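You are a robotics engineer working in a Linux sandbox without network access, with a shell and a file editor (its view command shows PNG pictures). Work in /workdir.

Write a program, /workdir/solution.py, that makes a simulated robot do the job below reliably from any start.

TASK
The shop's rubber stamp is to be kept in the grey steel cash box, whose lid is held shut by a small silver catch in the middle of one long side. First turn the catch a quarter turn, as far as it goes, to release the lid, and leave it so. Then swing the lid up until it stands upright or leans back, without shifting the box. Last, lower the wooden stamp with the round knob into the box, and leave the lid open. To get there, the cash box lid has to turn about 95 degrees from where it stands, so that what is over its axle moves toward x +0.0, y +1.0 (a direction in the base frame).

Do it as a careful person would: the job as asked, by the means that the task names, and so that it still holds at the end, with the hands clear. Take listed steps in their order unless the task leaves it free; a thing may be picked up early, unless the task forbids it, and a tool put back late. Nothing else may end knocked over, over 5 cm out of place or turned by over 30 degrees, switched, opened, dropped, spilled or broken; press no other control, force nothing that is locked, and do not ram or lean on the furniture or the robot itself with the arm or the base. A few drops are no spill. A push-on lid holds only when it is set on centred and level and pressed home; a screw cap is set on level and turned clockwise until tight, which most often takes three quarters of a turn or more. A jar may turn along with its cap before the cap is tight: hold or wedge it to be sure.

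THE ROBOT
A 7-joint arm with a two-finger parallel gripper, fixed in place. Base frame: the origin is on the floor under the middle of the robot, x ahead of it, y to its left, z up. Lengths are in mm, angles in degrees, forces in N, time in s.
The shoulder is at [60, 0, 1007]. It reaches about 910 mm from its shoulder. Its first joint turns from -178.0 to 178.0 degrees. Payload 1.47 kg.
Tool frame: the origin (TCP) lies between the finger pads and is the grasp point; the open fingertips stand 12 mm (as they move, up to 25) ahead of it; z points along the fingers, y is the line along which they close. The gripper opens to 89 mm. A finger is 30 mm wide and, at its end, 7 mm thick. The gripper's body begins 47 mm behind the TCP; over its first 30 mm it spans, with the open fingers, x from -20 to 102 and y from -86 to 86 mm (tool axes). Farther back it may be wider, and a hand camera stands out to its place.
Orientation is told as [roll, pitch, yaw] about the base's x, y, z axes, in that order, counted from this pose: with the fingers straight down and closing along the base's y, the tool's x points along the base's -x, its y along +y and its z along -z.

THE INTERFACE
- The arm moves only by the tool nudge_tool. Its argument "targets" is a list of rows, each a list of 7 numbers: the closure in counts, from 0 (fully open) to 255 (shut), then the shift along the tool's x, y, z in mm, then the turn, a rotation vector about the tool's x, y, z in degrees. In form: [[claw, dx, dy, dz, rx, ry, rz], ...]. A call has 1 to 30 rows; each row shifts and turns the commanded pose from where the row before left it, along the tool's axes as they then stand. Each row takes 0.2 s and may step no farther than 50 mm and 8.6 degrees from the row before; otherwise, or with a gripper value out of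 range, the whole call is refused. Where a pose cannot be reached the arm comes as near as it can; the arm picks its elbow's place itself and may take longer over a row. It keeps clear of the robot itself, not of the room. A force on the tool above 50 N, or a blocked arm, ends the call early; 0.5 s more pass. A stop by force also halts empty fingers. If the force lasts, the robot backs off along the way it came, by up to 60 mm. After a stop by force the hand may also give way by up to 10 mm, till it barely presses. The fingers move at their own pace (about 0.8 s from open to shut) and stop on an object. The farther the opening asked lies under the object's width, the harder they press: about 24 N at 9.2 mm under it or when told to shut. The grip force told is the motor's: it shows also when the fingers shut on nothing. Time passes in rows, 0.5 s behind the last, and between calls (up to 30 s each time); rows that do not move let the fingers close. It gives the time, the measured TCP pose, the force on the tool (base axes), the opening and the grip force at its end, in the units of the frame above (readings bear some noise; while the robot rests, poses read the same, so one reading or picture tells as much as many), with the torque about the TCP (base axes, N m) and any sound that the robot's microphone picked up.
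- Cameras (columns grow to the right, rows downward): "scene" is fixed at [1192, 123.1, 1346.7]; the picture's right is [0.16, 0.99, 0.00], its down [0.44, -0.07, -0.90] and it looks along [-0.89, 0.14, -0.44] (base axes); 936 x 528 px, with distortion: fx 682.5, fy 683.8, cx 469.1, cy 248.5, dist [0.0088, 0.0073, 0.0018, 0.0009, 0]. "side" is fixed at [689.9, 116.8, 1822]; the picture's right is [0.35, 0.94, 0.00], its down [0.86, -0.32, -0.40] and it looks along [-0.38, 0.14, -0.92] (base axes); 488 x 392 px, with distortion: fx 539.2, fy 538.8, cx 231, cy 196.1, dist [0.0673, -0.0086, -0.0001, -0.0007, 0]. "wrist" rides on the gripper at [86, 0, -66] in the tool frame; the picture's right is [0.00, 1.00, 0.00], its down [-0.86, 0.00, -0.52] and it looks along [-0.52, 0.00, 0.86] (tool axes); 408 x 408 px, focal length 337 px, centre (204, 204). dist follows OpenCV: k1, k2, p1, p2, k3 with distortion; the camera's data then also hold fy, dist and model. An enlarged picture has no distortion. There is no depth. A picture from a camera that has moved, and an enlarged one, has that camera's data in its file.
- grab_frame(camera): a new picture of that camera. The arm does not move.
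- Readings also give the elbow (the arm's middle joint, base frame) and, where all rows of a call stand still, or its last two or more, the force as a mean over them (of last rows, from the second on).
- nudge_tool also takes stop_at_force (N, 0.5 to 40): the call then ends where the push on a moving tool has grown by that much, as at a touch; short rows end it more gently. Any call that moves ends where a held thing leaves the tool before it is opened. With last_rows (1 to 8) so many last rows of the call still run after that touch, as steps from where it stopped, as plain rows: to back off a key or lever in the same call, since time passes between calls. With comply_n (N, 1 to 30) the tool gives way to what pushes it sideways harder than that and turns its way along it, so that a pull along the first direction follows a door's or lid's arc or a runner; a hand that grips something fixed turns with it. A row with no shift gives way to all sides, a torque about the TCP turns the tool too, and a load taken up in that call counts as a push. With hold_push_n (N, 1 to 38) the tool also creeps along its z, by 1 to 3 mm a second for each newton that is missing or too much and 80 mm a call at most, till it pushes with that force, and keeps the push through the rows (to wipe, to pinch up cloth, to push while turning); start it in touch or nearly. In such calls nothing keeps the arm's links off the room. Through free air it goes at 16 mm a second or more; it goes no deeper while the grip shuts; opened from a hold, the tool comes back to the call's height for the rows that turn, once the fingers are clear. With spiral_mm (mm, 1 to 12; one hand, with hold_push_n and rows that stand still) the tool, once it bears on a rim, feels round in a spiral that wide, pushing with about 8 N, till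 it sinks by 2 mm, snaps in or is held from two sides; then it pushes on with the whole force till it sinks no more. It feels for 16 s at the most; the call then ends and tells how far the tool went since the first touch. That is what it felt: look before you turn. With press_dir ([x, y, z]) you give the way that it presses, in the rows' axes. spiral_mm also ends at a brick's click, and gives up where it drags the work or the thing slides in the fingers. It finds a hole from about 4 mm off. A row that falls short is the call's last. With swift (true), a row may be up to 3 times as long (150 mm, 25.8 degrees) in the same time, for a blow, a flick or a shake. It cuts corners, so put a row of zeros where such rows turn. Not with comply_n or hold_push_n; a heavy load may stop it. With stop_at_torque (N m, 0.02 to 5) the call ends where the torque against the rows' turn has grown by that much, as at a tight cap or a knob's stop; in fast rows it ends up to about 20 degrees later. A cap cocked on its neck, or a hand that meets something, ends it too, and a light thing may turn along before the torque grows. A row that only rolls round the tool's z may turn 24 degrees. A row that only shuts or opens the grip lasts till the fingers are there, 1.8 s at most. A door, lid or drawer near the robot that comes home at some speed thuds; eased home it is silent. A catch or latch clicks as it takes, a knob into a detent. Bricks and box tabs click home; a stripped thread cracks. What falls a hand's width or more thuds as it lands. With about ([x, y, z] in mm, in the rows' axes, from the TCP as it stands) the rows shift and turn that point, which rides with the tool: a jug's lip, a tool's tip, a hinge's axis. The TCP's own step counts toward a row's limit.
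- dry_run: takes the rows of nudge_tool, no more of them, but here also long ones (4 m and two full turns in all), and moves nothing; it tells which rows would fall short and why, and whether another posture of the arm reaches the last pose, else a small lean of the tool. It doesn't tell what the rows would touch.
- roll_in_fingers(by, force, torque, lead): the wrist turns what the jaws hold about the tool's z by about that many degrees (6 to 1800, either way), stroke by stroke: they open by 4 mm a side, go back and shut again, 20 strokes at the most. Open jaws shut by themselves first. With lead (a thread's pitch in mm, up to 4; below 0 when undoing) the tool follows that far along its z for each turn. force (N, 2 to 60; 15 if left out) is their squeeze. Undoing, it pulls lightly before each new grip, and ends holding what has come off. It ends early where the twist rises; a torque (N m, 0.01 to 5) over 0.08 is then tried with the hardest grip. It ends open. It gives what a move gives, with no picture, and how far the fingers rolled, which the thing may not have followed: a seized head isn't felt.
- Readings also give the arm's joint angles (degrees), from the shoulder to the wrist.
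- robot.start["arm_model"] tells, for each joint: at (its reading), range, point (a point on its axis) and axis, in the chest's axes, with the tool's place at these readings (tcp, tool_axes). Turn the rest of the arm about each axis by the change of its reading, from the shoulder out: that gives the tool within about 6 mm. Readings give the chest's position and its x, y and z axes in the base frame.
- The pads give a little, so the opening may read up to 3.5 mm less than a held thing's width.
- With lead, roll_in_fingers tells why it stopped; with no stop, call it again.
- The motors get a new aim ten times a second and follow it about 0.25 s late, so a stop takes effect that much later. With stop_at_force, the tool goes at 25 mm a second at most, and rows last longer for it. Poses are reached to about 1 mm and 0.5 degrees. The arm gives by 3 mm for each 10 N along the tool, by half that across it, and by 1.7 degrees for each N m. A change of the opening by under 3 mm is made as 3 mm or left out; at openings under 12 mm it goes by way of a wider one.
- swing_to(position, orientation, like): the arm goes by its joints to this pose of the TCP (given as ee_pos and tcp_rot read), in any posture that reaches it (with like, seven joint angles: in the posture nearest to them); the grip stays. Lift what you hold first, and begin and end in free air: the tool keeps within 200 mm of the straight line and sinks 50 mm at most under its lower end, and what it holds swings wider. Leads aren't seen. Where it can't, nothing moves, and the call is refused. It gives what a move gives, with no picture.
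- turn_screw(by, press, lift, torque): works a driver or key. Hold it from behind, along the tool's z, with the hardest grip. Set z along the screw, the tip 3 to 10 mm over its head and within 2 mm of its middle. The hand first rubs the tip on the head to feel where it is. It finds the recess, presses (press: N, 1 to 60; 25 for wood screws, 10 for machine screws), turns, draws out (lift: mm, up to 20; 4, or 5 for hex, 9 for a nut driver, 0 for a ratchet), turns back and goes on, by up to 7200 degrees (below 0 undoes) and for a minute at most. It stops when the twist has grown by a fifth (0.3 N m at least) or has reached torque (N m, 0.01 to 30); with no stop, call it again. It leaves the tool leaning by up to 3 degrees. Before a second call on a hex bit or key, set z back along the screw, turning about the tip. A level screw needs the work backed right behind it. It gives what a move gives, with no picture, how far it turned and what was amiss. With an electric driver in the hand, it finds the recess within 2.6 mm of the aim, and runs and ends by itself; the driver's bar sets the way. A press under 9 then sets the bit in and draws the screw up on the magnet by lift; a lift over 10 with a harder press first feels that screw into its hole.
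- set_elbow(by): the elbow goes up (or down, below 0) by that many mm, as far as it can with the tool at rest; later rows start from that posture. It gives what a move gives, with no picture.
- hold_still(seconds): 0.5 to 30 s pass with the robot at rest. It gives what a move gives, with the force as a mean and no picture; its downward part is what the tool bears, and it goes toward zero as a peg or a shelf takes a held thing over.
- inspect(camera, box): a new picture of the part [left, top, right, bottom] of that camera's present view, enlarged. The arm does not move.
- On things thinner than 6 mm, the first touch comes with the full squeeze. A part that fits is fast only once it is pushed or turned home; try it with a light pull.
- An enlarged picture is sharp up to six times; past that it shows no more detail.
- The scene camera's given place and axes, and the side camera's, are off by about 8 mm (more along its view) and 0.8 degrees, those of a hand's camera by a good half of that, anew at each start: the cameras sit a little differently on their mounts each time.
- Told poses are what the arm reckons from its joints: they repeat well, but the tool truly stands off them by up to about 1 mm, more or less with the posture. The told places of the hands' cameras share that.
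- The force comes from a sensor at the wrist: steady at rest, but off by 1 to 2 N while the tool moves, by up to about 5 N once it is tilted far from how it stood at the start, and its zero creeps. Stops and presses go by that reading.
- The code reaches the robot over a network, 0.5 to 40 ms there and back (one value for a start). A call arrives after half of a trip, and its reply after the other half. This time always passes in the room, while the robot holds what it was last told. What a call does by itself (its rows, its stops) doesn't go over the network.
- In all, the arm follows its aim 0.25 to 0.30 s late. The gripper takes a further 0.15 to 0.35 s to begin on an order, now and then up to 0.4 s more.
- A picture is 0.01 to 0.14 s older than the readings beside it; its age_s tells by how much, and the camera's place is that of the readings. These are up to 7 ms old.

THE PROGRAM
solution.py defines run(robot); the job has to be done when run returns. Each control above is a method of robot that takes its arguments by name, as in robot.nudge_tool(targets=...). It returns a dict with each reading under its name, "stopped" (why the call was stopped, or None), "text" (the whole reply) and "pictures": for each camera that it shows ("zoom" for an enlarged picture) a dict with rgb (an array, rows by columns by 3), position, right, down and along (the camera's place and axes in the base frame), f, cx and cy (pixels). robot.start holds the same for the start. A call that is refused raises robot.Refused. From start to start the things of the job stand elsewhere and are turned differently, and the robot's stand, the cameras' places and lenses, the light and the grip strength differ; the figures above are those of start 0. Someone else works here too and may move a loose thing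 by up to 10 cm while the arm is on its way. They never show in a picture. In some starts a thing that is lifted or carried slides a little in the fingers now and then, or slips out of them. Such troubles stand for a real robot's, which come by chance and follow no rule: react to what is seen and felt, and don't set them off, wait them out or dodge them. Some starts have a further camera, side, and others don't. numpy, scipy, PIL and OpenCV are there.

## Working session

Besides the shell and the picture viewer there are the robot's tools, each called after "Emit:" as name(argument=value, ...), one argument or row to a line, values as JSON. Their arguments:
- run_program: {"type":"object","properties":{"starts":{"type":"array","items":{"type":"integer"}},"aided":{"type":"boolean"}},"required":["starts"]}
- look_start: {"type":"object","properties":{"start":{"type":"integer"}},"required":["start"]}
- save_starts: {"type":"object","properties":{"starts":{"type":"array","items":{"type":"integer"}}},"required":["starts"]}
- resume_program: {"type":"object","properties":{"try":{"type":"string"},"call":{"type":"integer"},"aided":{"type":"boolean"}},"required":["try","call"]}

Start 0 reads:
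time_s: 0.0
ee_pos: [391.3, -20.3, 1212.7]
tcp_rot: [-0.1, 0.0, 0.0]
wrist_force: [0.0, 0.0, 0.0]
torque: [0.0, 0.0, 0.0]
grip_width: 88.9
finger_force: 0.2
joint angles: [-99.2, -49.6, 42.6, 92.8, 37.3, 121.8, 133.5]
elbow: [127.1, 190.2, 1226.1]
chest position: [0.1, 0.3, 1007.0]
chest axes: [[1.0, 0.0, 0.0], [0.0, 1.0, 0.0], [0.0, 0.0, 1.0]]
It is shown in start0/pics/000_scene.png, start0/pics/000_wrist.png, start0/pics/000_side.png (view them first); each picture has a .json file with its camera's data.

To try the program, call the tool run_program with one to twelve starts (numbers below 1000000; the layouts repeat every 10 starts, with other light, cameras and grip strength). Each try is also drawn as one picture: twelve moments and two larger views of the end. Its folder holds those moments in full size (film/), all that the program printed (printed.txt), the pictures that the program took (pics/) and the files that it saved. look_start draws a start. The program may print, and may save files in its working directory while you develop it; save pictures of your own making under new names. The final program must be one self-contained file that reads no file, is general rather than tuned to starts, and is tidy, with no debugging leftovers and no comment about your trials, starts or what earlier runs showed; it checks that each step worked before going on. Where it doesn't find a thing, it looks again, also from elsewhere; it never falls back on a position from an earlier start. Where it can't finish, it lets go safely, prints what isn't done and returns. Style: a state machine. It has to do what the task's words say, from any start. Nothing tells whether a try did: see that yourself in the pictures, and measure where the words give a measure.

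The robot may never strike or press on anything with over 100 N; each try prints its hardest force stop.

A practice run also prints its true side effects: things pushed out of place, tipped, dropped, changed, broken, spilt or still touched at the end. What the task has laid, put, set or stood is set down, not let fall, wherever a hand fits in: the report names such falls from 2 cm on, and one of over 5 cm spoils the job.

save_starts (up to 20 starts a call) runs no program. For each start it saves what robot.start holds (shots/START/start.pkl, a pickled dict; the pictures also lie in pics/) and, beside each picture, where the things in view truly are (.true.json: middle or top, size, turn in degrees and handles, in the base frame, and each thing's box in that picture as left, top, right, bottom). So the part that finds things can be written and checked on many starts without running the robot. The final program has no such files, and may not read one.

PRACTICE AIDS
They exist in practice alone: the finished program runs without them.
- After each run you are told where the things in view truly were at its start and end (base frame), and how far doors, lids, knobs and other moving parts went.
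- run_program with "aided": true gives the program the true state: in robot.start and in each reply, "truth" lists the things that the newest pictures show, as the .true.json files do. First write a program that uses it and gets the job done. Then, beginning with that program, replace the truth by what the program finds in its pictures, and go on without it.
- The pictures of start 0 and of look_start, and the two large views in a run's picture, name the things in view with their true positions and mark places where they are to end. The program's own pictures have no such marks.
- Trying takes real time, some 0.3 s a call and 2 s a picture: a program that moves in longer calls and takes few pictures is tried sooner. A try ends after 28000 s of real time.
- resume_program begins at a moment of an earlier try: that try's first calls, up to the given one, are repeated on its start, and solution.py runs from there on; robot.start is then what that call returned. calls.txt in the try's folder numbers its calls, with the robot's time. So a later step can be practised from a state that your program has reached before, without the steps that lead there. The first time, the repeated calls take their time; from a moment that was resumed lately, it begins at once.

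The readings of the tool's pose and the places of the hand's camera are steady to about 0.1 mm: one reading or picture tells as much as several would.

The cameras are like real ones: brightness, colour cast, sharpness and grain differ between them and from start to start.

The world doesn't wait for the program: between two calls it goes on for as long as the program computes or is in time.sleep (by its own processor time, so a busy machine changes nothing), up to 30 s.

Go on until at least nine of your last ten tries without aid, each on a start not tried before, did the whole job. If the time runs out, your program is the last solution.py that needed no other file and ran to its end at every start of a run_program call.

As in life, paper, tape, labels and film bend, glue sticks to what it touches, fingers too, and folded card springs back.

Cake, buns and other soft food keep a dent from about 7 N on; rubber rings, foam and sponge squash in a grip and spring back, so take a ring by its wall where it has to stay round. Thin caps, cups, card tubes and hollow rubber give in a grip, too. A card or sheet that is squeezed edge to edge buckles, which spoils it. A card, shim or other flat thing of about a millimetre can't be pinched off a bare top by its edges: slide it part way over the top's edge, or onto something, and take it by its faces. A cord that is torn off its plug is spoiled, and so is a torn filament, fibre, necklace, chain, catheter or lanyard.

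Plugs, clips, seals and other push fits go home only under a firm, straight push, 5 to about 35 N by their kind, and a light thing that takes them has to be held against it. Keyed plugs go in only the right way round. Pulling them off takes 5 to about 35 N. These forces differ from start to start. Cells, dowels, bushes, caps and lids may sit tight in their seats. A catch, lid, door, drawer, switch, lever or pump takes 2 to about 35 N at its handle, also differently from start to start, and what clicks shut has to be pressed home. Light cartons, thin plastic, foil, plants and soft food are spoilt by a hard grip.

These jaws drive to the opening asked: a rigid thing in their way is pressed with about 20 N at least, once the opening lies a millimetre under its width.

```bash
cd /workdir; ls -laR . | head -50; cat start0/pics/*.json
```

```text
.:
total 16
drwxr-xr-x  4 agent agent 4096 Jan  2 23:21 .
drwxr-xr-x 22 root  root  4096 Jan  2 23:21 ..
drwxr-xr-x  2 agent agent 4096 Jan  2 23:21 pics
drwxr-xr-x  3 agent agent 4096 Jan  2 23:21 start0

./pics:
total 8
drwxr-xr-x 2 agent agent 4096 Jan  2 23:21 .
drwxr-xr-x 4 agent agent 4096 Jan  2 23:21 ..

./start0:
total 12
drwxr-xr-x 3 agent agent 4096 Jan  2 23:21 .
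drwxr-xr-x 4 agent agent 4096 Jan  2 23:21 ..
drwxr-xr-x 2 agent agent 4096 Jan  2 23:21 pics

./start0/pics:
total 1096
drwxr-xr-x 2 agent agent   4096 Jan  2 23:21 .
drwxr-xr-x 3 agent agent   4096 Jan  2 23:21 ..
-rw-r--r-- 1 agent agent    271 Jan  1  1970 000_scene.json
-rw-r--r-- 1 agent agent 640983 Jan  1  1970 000_scene.png
-rw-r--r-- 1 agent agent    274 Jan  1  1970 000_side.json
-rw-r--r-- 1 agent agent 291847 Jan  1  1970 000_side.png
-rw-r--r-- 1 agent agent    194 Jan  1  1970 000_wrist.json
-rw-r--r-- 1 agent agent 163669 Jan  1  1970 000_wrist.png
{"position": [1192.0, 123.1, 1346.7], "right": [0.1589, 0.9873, 0.0], "down": [0.437, -0.0703, -0.8967], "along": [-0.8853, 0.1425, -0.4426], "f": 682.5, "cx": 469.1, "cy": 248.5, "fy": 683.8, "dist": [0.0088, 0.0073, 0.0018, 0.0009, 0], "model": "radial", "age_s": 0.03}{"position": [689.9, 116.8, 1822.0], "right": [0.3494, 0.937, 0.0], "down": [0.8577, -0.3199, -0.4025], "along": [-0.3771, 0.1406, -0.9154], "f": 539.2, "cx": 231.0, "cy": 196.1, "fy": 538.8, "dist": [0.0673, -0.0086, -0.0001, -0.0007, 0], "model": "radial", "age_s": 0.045}{"position": [304.1, -20.6, 1278.1], "right": [-0.0016, 1.0, -0.0015], "down": [0.8555, 0.0021, 0.5178], "along": [0.5178, -0.0004, -0.8555], "f": 337.0, "cx": 204.0, "cy": 204.0, "age_s": 0.04}
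```

View /workdir/start0/pics/000_scene.png

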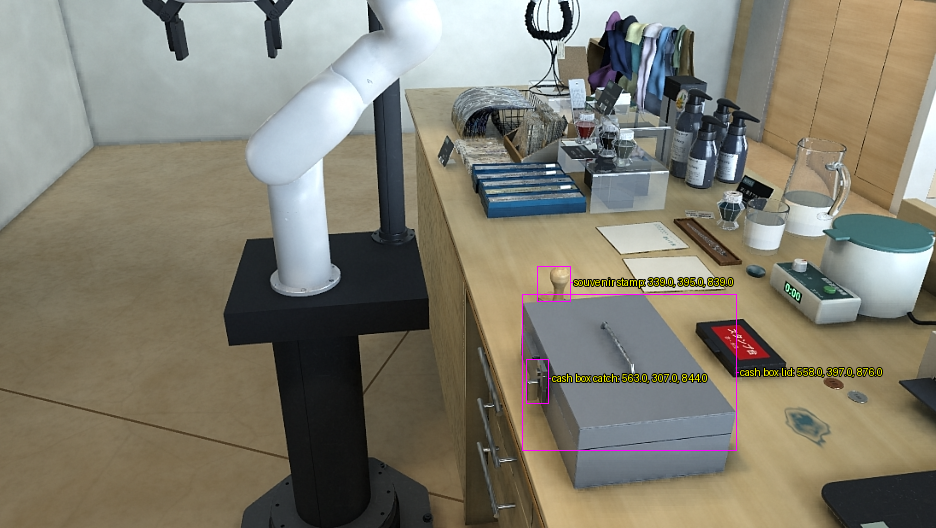

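View /workdir/start0/pics/000_wrist.png

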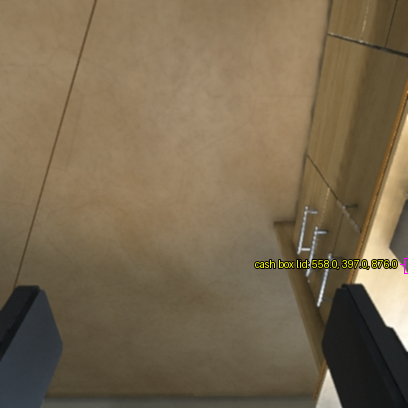

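View /workdir/start0/pics/000_side.png

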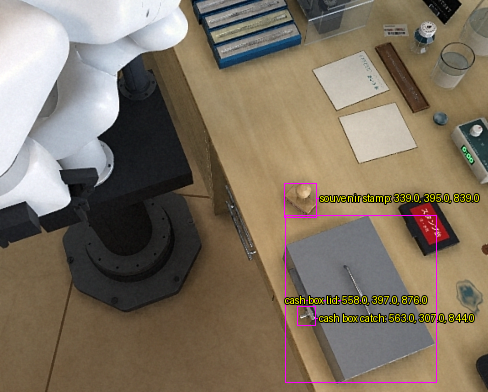

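Emit:
save_starts(
  starts=[0,1,2,3,4,5,6,7,8,9,10,11,12,13,14,15,16,17,18,19],
)

```text
shots/0: start.pkl, pics/000_scene.true.json, pics/000_wrist.true.json, pics/000_side.true.json
shots/1: start.pkl, pics/000_scene.true.json, pics/000_wrist.true.json, pics/000_side.true.json
shots/2: start.pkl, pics/000_scene.true.json, pics/000_wrist.true.json, pics/000_side.true.json
shots/3: start.pkl, pics/000_scene.true.json, pics/000_wrist.true.json, pics/000_side.true.json
shots/4: start.pkl, pics/000_scene.true.json, pics/000_wrist.true.json, pics/000_side.true.json
shots/5: start.pkl, pics/000_scene.true.json, pics/000_wrist.true.json, pics/000_side.true.json
shots/6: start.pkl, pics/000_scene.true.json, pics/000_wrist.true.json, pics/000_side.true.json
shots/7: start.pkl, pics/000_scene.true.json, pics/000_wrist.true.json, pics/000_side.true.json
shots/8: start.pkl, pics/000_scene.true.json, pics/000_wrist.true.json, pics/000_side.true.json
shots/9: start.pkl, pics/000_scene.true.json, pics/000_wrist.true.json, pics/000_side.true.json
shots/10: start.pkl, pics/000_scene.true.json, pics/000_wrist.true.json, pics/000_side.true.json
shots/11: start.pkl, pics/000_scene.true.json, pics/000_wrist.true.json, pics/000_side.true.json
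shots/12: start.pkl, pics/000_scene.true.json, pics/000_wrist.true.json, pics/000_side.true.json
shots/13: start.pkl, pics/000_scene.true.json, pics/000_wrist.true.json, pics/000_side.true.json
shots/14: start.pkl, pics/000_scene.true.json, pics/000_wrist.true.json, pics/000_side.true.json
shots/15: start.pkl, pics/000_scene.true.json, pics/000_wrist.true.json, pics/000_side.true.json
shots/16: start.pkl, pics/000_scene.true.json, pics/000_wrist.true.json, pics/000_side.true.json
shots/17: start.pkl, pics/000_scene.true.json, pics/000_wrist.true.json, pics/000_side.true.json
shots/18: start.pkl, pics/000_scene.true.json, pics/000_wrist.true.json, pics/000_side.true.json
shots/19: start.pkl, pics/000_scene.true.json, pics/000_wrist.true.json, pics/000_side.true.json
```

```bash
cd /workdir; ls shots/0 shots/0/pics; cat shots/0/pics/000_scene.true.json; echo; python3 -c "
import pickle
s=pickle.load(open('shots/0/start.pkl','rb'))
for k,v in s.items():
    if k=='pictures':
        for c,p in v.items(): print(c,{a:(b if a!='rgb' else b.shape) for a,b in p.items()})
    else: print(k,repr(v))
"; for i in 1 2 3 4 5 6 7 8 9 10; do echo $i; cat shots/$i/pics/000_scene.true.json; echo; done; nproc; python3 -V; pip list 2>/dev/null
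```

```text
shots/0:
pics
start.pkl

shots/0/pics:
000_scene.json
000_scene.png
000_scene.true.json
000_side.json
000_side.png
000_side.true.json
000_wrist.json
000_wrist.png
000_wrist.true.json
{"time_s": 0.0, "things": [{"name": "cash box catch", "centre": [563.0, 307.0, 844.0], "handles": [[560.0, 300.0, 836.0]], "moves": "turns", "axis": [0.0, 1.0, 0.0], "pivot": [560.0, 310.0, 836.0], "now": 0.0, "shut_open": [0.0, 90.0], "box": [526, 359, 548, 403]}, {"name": "cash box lid", "centre": [558.0, 397.0, 876.0], "handles": [[503.0, 309.0, 859.0]], "moves": "turns", "axis": [-1.0, 0.0, 0.0], "pivot": [560.0, 486.0, 853.0], "now": -0.0, "shut_open": [0.0, 105.0], "box": [522, 294, 736, 450]}, {"name": "souvenir stamp", "centre": [339.0, 395.0, 839.0], "size": [62.0, 30.0, 78.0], "yaw": 29.0, "tilt": 0, "foot_top_z": [800.0, 878.0], "box": [537, 266, 570, 301]}]}
stopped None
text 'time_s: 0.0\nee_pos: [391.3, -20.3, 1212.7]\ntcp_rot: [-0.1, 0.0, 0.0]\nwrist_force: [0.0, 0.0, 0.0]\ntorque: [0.0, 0.0, 0.0]\ngrip_width: 88.9\nfinger_force: 0.2\njoint angles: [-99.2, -49.6, 42.6, 92.8, 37.3, 121.8, 133.5]\nelbow: [127.1, 190.2, 1226.1]\nchest position: [0.1, 0.3, 1007.0]\nchest axes: [[1.0, 0.0, 0.0], [0.0, 1.0, 0.0], [0.0, 0.0, 1.0]]'
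time_s 0.0
ee_pos [391.3, -20.3, 1212.7]
tcp_rot [-0.1, 0.0, 0.0]
wrist_force [0.0, 0.0, 0.0]
torque [0.0, 0.0, 0.0]
grip_width 88.9
finger_force 0.2
joint angles [-99.2, -49.6, 42.6, 92.8, 37.3, 121.8, 133.5]
elbow [127.1, 190.2, 1226.1]
chest position [0.1, 0.3, 1007.0]
chest axes [[1.0, 0.0, 0.0], [0.0, 1.0, 0.0], [0.0, 0.0, 1.0]]
scene {'position': array([1192. ,  123.1, 1346.7]), 'right': array([0.1589, 0.9873, 0.    ]), 'down': array([ 0.437 , -0.0703, -0.8967]), 'along': array([-0.8853,  0.1425, -0.4426]), 'f': 682.5, 'cx': 469.1, 'cy': 248.5, 'fy': 683.8, 'dist': array([0.0088, 0.0073, 0.0018, 0.0009, 0.    ]), 'model': 'radial', 'age_s': 0.03, 'rgb': (528, 936, 3)}
wrist {'position': array([ 304.1,  -20.6, 1278.1]), 'right': array([-0.0016,  1.    , -0.0015]), 'down': array([0.8555, 0.0021, 0.5178]), 'along': array([ 5.178e-01, -4.000e-04, -8.555e-01]), 'f': 337.0, 'cx': 204.0, 'cy': 204.0, 'age_s': 0.04, 'rgb': (408, 408, 3)}
side {'position': array([ 689.9,  116.8, 1822. ]), 'right': array([0.3494, 0.937 , 0.    ]), 'down': array([ 0.8577, -0.3199, -0.4025]), 'along': array([-0.3771,  0.1406, -0.9154]), 'f': 539.2, 'cx': 231.0, 'cy': 196.1, 'fy': 538.8, 'dist': array([ 0.0673, -0.0086, -0.0001, -0.0007,  0.    ]), 'model': 'radial', 'age_s': 0.045, 'rgb': (392, 488, 3)}
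arm_model {'at': [-99.24, -49.61, 42.61, 92.82, 37.34, 121.8, 133.49], 'range': [[-175.0, 175.0], [-116.0, 118.0], [-175.0, 175.0], [-3.0, 181.0], [-175.0, 175.0], [-95.0, 178.0], [-175.0, 175.0]], 'point': [[60.0, 0.0, 0.0], [60.0, 0.0, 0.0], [95.8, 220.3, 189.9], [126.9, 189.8, 219.3], [338.9, 34.9, 452.5], [338.9, 34.9, 452.5], [391.3, -20.3, 355.6]], 'axis': [[0.0, 0.0, 1.0], [0.987, -0.1605, 0.0], [0.1222, 0.7517, 0.6481], [0.7969, 0.3149, -0.5156], [0.5849, -0.6157, 0.528], [0.7253, 0.6885, -0.0006], [0.0005, -0.0014, -1.0]], 'slides': [False, False, False, False, False, False, False], 'tcp': [391.4, -20.5, 205.8], 'tool_axes': [[-1.0, -0.0003, -0.0005], [-0.0003, 1.0, -0.0014], [0.0005, -0.0014, -1.0]]}
1
{"time_s": 0.0, "things": [{"name": "cash box catch", "centre": [513.0, 257.0, 844.0], "handles": [[510.0, 250.0, 836.0]], "moves": "turns", "axis": [0.0, 1.0, 0.0], "pivot": [510.0, 260.0, 836.0], "now": 0.0, "shut_open": [0.0, 90.0], "box": [541, 378, 566, 426]}, {"name": "cash box lid", "centre": [508.0, 347.0, 876.0], "handles": [[453.0, 259.0, 859.0]], "moves": "turns", "axis": [-1.0, 0.0, 0.0], "pivot": [510.0, 436.0, 853.0], "now": -0.0, "shut_open": [0.0, 105.0], "box": [521, 313, 767, 463]}, {"name": "souvenir stamp", "centre": [246.0, 286.0, 839.0], "size": [62.0, 30.0, 78.0], "yaw": 49.0, "tilt": 0, "foot_top_z": [800.0, 878.0], "box": [476, 286, 522, 345]}]}
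2
{"time_s": 0.0, "things": [{"name": "cash box catch", "centre": [566.0, 221.0, 844.0], "handles": [[564.0, 214.0, 836.0]], "moves": "turns", "axis": [-0.21, 0.98, 0.0], "pivot": [562.0, 224.0, 836.0], "now": 0.0, "shut_open": [0.0, 90.0], "box": [461, 342, 479, 383]}, {"name": "cash box lid", "centre": [542.0, 309.0, 876.0], "handles": [[507.0, 211.0, 859.0]], "moves": "turns", "axis": [-0.98, -0.21, 0.0], "pivot": [525.0, 396.0, 853.0], "now": -0.0, "shut_open": [0.0, 105.0], "box": [461, 278, 650, 430]}, {"name": "souvenir stamp", "centre": [212.0, 351.0, 839.0], "size": [62.0, 30.0, 78.0], "yaw": -33.0, "tilt": 0, "foot_top_z": [800.0, 878.0], "box": [541, 219, 572, 269]}]}
3
{"time_s": 0.0, "things": [{"name": "cash box catch", "centre": [590.0, 286.0, 844.0], "handles": [[587.0, 279.0, 836.0]], "moves": "turns", "axis": [0.01, 1.0, 0.0], "pivot": [587.0, 289.0, 836.0], "now": 0.0, "shut_open": [0.0, 90.0], "box": [525, 397, 549, 448]}, {"name": "cash box lid", "centre": [586.0, 376.0, 876.0], "handles": [[530.0, 289.0, 859.0]], "moves": "turns", "axis": [-1.0, 0.01, 0.0], "pivot": [589.0, 465.0, 853.0], "now": -0.0, "shut_open": [0.0, 105.0], "box": [466, 328, 727, 456]}, {"name": "souvenir stamp", "centre": [329.0, 339.0, 839.0], "size": [62.0, 30.0, 78.0], "yaw": 131.0, "tilt": 0, "foot_top_z": [800.0, 878.0], "box": [409, 326, 438, 390]}]}
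4
{"time_s": 0.0, "things": [{"name": "cash box catch", "centre": [553.0, 266.0, 844.0], "handles": [[549.0, 260.0, 836.0]], "moves": "turns", "axis": [0.13, 0.99, 0.0], "pivot": [550.0, 270.0, 836.0], "now": 0.0, "shut_open": [0.0, 90.0], "box": [461, 357, 477, 396]}, {"name": "cash box lid", "centre": [560.0, 356.0, 876.0], "handles": [[494.0, 276.0, 859.0]], "moves": "turns", "axis": [-0.99, 0.13, 0.0], "pivot": [573.0, 444.0, 853.0], "now": -0.0, "shut_open": [0.0, 105.0], "box": [469, 305, 630, 449]}, {"name": "souvenir stamp", "centre": [270.0, 440.0, 839.0], "size": [62.0, 30.0, 78.0], "yaw": -29.0, "tilt": 0, "foot_top_z": [800.0, 878.0], "box": [543, 254, 570, 305]}]}
5
{"time_s": 0.0, "things": [{"name": "cash box catch", "centre": [617.0, 294.0, 844.0], "handles": [[613.0, 288.0, 836.0]], "moves": "turns", "axis": [0.18, 0.98, 0.0], "pivot": [614.0, 298.0, 836.0], "now": 0.0, "shut_open": [0.0, 90.0], "box": [500, 376, 522, 422]}, {"name": "cash box lid", "centre": [629.0, 384.0, 876.0], "handles": [[558.0, 307.0, 859.0]], "moves": "turns", "axis": [-0.98, 0.18, 0.0], "pivot": [647.0, 471.0, 853.0], "now": -0.0, "shut_open": [0.0, 105.0], "box": [494, 301, 717, 472]}, {"name": "souvenir stamp", "centre": [375.0, 332.0, 839.0], "size": [62.0, 30.0, 78.0], "yaw": 84.0, "tilt": 0, "foot_top_z": [800.0, 878.0], "box": [439, 272, 486, 331]}]}
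6
{"time_s": 0.0, "things": [{"name": "cash box catch", "centre": [563.0, 257.0, 844.0], "handles": [[560.0, 250.0, 836.0]], "moves": "turns", "axis": [0.0, 1.0, 0.0], "pivot": [560.0, 260.0, 836.0], "now": 0.0, "shut_open": [0.0, 90.0], "box": [535, 368, 560, 417]}, {"name": "cash box lid", "centre": [558.0, 347.0, 876.0], "handles": [[503.0, 259.0, 859.0]], "moves": "turns", "axis": [-1.0, 0.0, 0.0], "pivot": [560.0, 436.0, 853.0], "now": -0.0, "shut_open": [0.0, 105.0], "box": [498, 284, 763, 455]}, {"name": "souvenir stamp", "centre": [343.0, 319.0, 839.0], "size": [62.0, 30.0, 78.0], "yaw": 11.0, "tilt": 0, "foot_top_z": [800.0, 878.0], "box": [476, 274, 510, 335]}]}
7
{"time_s": 0.0, "things": [{"name": "cash box catch", "centre": [468.0, 368.0, 844.0], "handles": [[464.0, 362.0, 836.0]], "moves": "turns", "axis": [0.11, 0.99, 0.0], "pivot": [465.0, 372.0, 836.0], "now": 0.0, "shut_open": [0.0, 90.0], "box": [507, 355, 528, 401]}, {"name": "cash box lid", "centre": [473.0, 458.0, 876.0], "handles": [[408.0, 377.0, 859.0]], "moves": "turns", "axis": [-0.99, 0.11, 0.0], "pivot": [485.0, 546.0, 853.0], "now": -0.0, "shut_open": [0.0, 105.0], "box": [507, 312, 720, 429]}, {"name": "souvenir stamp", "centre": [219.0, 460.0, 839.0], "size": [62.0, 30.0, 78.0], "yaw": -17.0, "tilt": 0, "foot_top_z": [800.0, 878.0], "box": [523, 284, 542, 313]}]}
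8
{"time_s": 0.0, "things": [{"name": "cash box catch", "centre": [519.0, 305.0, 844.0], "handles": [[514.0, 300.0, 836.0]], "moves": "turns", "axis": [0.27, 0.96, 0.0], "pivot": [517.0, 309.0, 836.0], "now": 0.0, "shut_open": [0.0, 90.0], "box": [496, 366, 516, 413]}, {"name": "cash box lid", "centre": [539.0, 394.0, 876.0], "handles": [[462.0, 324.0, 859.0]], "moves": "turns", "axis": [-0.96, 0.27, 0.0], "pivot": [564.0, 479.0, 853.0], "now": -0.0, "shut_open": [0.0, 105.0], "box": [500, 326, 707, 435]}, {"name": "souvenir stamp", "centre": [312.0, 356.0, 839.0], "size": [62.0, 30.0, 78.0], "yaw": -10.0, "tilt": 0, "foot_top_z": [800.0, 878.0], "box": [471, 309, 499, 372]}]}
9
{"time_s": 0.0, "things": [{"name": "cash box catch", "centre": [563.0, 257.0, 844.0], "handles": [[560.0, 250.0, 836.0]], "moves": "turns", "axis": [0.0, 1.0, 0.0], "pivot": [560.0, 260.0, 836.0], "now": 0.0, "shut_open": [0.0, 90.0], "box": [484, 371, 507, 420]}, {"name": "cash box lid", "centre": [558.0, 347.0, 876.0], "handles": [[503.0, 259.0, 859.0]], "moves": "turns", "axis": [-1.0, 0.0, 0.0], "pivot": [560.0, 436.0, 853.0], "now": -0.0, "shut_open": [0.0, 105.0], "box": [474, 319, 715, 446]}, {"name": "souvenir stamp", "centre": [260.0, 286.0, 839.0], "size": [62.0, 30.0, 78.0], "yaw": -104.0, "tilt": 0, "foot_top_z": [800.0, 878.0], "box": [435, 292, 476, 347]}]}
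10
{"time_s": 0.0, "things": [{"name": "cash box catch", "centre": [563.0, 307.0, 844.0], "handles": [[560.0, 300.0, 836.0]], "moves": "turns", "axis": [0.0, 1.0, 0.0], "pivot": [560.0, 310.0, 836.0], "now": 0.0, "shut_open": [0.0, 90.0], "box": [535, 391, 560, 438]}, {"name": "cash box lid", "centre": [558.0, 397.0, 876.0], "handles": [[503.0, 309.0, 859.0]], "moves": "turns", "axis": [-1.0, 0.0, 0.0], "pivot": [560.0, 486.0, 853.0], "now": -0.0, "shut_open": [0.0, 105.0], "box": [487, 301, 740, 470]}, {"name": "souvenir stamp", "centre": [339.0, 395.0, 839.0], "size": [62.0, 30.0, 78.0], "yaw": 29.0, "tilt": 0, "foot_top_z": [800.0, 878.0], "box": [467, 291, 513, 345]}]}
2
Python 3.13.15
```

```bash
cd /workdir; mkdir -p dev; cat > dev/mont.py <<'E'
import cv2,numpy as np
for name,rng in (('a',range(0,6)),('b',range(6,12)),('c',range(12,18))):
    ims=[cv2.imread(f'shots/{i}/pics/000_scene.png') for i in rng]
    print([i.shape for i in ims])
    ims=[cv2.resize(i,(936,528)) for i in ims]
    cv2.imwrite(f'dev/m_{name}.png',np.vstack([np.hstack(ims[i:i+2]) for i in (0,2,4)]))
ims=[cv2.imread(f'shots/{i}/pics/000_side.png') for i in range(12)]
print([i.shape for i in ims])
ims=[cv2.resize(i,(488,392)) for i in ims]
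cv2.imwrite(f'dev/m_s.png',np.vstack([np.hstack(ims[i:i+4]) for i in (0,4,8)]))
E
python3 dev/mont.py; python3 -c "
import pickle
for i in range(20):
    s=pickle.load(open(f'shots/{i}/start.pkl','rb'))
    print(i,s['ee_pos'],s['tcp_rot'],s['chest position'],s['joint angles'],s['pictures']['scene']['position'],s['pictures']['scene']['f'],s['pictures']['wrist']['f'], list(s['pictures']))
"
```

```text
[(528, 936, 3), (528, 936, 3), (528, 936, 3), (528, 936, 3), (528, 936, 3), (528, 936, 3)]
[(528, 936, 3), (528, 936, 3), (528, 936, 3), (528, 936, 3), (528, 936, 3), (528, 936, 3)]
[(528, 936, 3), (528, 936, 3), (528, 936, 3), (528, 936, 3), (528, 936, 3), (528, 936, 3)]
[(392, 488, 3), (392, 488, 3), (392, 488, 3), (392, 488, 3), (392, 488, 3), (392, 488, 3), (392, 488, 3), (392, 488, 3), (392, 488, 3), (392, 488, 3), (392, 488, 3), (392, 488, 3)]
0 [391.3, -20.3, 1212.7] [-0.1, 0.0, 0.0] [0.1, 0.3, 1007.0] [-99.2, -49.6, 42.6, 92.8, 37.3, 121.8, 133.5] [1192.   123.1 1346.7] 682.5 337.0 ['scene', 'wrist', 'side']
1 [384.1, -81.1, 1184.0] [0.1, -0.1, 0.2] [0.1, 0.1, 1007.1] [-103.5, -49.8, 43.3, 100.1, 35.7, 115.8, 124.9] [1141.9  -42.1 1271. ] 711.3 337.0 ['scene', 'wrist', 'side']
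2 [290.3, 135.8, 1194.5] [0.0, 0.0, 0.0] [0.1, 0.1, 1006.9] [59.6, -36.3, -15.8, 108.9, -9.6, 106.1, -136.0] [1170.2  257.1 1347. ] 613.4 337.0 ['scene', 'wrist', 'side']
3 [302.5, 105.9, 1176.9] [0.0, 0.0, -0.1] [0.1, -0.2, 1007.0] [60.5, -39.9, -19.8, 113.0, -12.9, 104.8, -138.2] [1070.1 -261.8 1204.2] 738.2 337.0 ['scene', 'wrist', 'side']
4 [271.5, 282.0, 1243.1] [0.0, 0.0, 0.0] [0.1, 0.0, 1007.0] [52.8, -14.2, 0.2, 85.0, 0.1, 109.2, -126.9] [1194.4  217.5 1340.4] 597.1 337.0 ['scene', 'wrist', 'side']
5 [305.7, 96.4, 1177.4] [0.0, 0.0, 0.0] [-0.2, 0.1, 1006.7] [63.8, -41.4, -22.2, 112.9, -15.1, 105.7, -137.4] [ 1.2049e+03 -1.3000e+00  1.3723e+03] 732.4 337.0 ['scene', 'wrist', 'side']
6 [374.1, -38.6, 1181.9] [0.1, 0.1, 0.0] [-0.0, -0.1, 1007.0] [-81.1, -43.6, 39.2, 104.0, 27.7, 110.2, 139.6] [1125.3 -123.9 1327.7] 738.2 337.0 ['scene', 'wrist', 'side']
7 [318.7, 32.9, 1244.7] [0.0, 0.0, 0.0] [-0.0, -0.0, 1006.9] [72.6, -40.7, -29.1, 95.4, -21.4, 119.7, -141.2] [1165.7  152.6 1189.2] 686.6 337.0 ['scene', 'wrist', 'side']
8 [361.2, -16.9, 1240.0] [0.0, 0.0, 0.0] [-0.0, -0.1, 1007.1] [79.9, -42.4, -38.1, 90.8, -29.1, 121.3, -146.3] [1223.7    7.2 1168.2] 727.9 337.0 ['scene', 'wrist', 'side']
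9 [319.8, 232.3, 1199.9] [0.0, 0.0, 0.1] [0.1, -0.1, 1007.0] [44.2, -19.3, -1.7, 97.5, -0.6, 101.7, -137.7] [1203.2   45.5 1155.3] 664.1 337.0 ['scene', 'wrist', 'side']
10 [303.5, 103.9, 1268.0] [-0.1, 0.2, -0.1] [-0.2, -0.1, 1007.1] [71.9, -31.5, -24.6, 89.0, -14.4, 119.6, -136.4] [1059.9 -152.9 1380.8] 728.7 337.0 ['scene', 'wrist', 'side']
11 [387.6, -56.6, 1259.5] [0.0, 0.1, 0.2] [0.0, -0.0, 1007.0] [-99.9, -36.7, 45.5, 80.6, 30.5, 123.1, 136.9] [1137.2  -79.1 1239.9] 688.0 337.0 ['scene', 'wrist', 'side']
12 [316.0, 50.1, 1233.2] [0.1, 0.1, 0.1] [-0.1, 0.1, 1007.0] [75.1, -41.9, -28.8, 98.5, -21.2, 117.9, -137.5] [1179.3  139.4 1325. ] 627.5 337.0 ['scene', 'wrist', 'side']
13 [317.9, 45.6, 1234.3] [-0.1, 0.0, 0.0] [0.3, 0.0, 1006.9] [72.4, -41.0, -28.4, 98.3, -20.7, 117.6, -139.6] [1199.8  149.9 1342.4] 635.0 337.0 ['scene', 'wrist', 'side']
14 [275.6, 372.1, 1213.6] [0.0, 0.0, 0.0] [-0.0, -0.0, 1007.1] [57.8, -2.3, 2.0, 78.2, 0.1, 104.1, -120.2] [1051.  -289.6 1211.7] 738.2 337.0 ['scene', 'wrist', 'side']
15 [217.5, 322.0, 1242.8] [0.0, 0.0, 0.0] [0.3, 0.0, 1007.0] [63.7, -13.2, 0.2, 84.0, 0.1, 109.1, -116.1] [ 876.3 -465.3 1217.8] 738.2 337.0 ['scene', 'wrist', 'side']
16 [117.8, 412.8, 1166.4] [-0.1, 0.0, 0.0] [-0.1, -0.0, 1006.9] [81.1, -8.8, 0.8, 93.5, 0.1, 95.3, -98.1] [1048.7 -289.7 1169.6] 738.2 337.0 ['scene', 'wrist', 'side']
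17 [156.4, 359.1, 1215.7] [0.1, 0.0, 0.0] [-0.1, 0.1, 1007.0] [73.3, -13.7, 1.3, 89.6, 0.3, 103.9, -105.4] [ 951.1 -184.6 1329.2] 738.2 337.0 ['scene', 'wrist', 'side']
18 [186.2, 308.9, 1193.1] [0.0, -0.3, -0.1] [0.1, 0.0, 1007.0] [67.6, -22.5, 0.2, 101.4, -0.2, 101.0, -112.1] [1230.1 -579.6 1206.8] 738.2 337.0 ['scene', 'wrist', 'side']
19 [179.0, 328.6, 1263.0] [0.1, 0.0, 0.0] [-0.1, -0.0, 1006.8] [69.6, -12.4, 0.3, 79.4, 0.1, 113.0, -110.0] [ 954.8 -403.5 1170.7] 738.2 337.0 ['scene', 'wrist', 'side']
```

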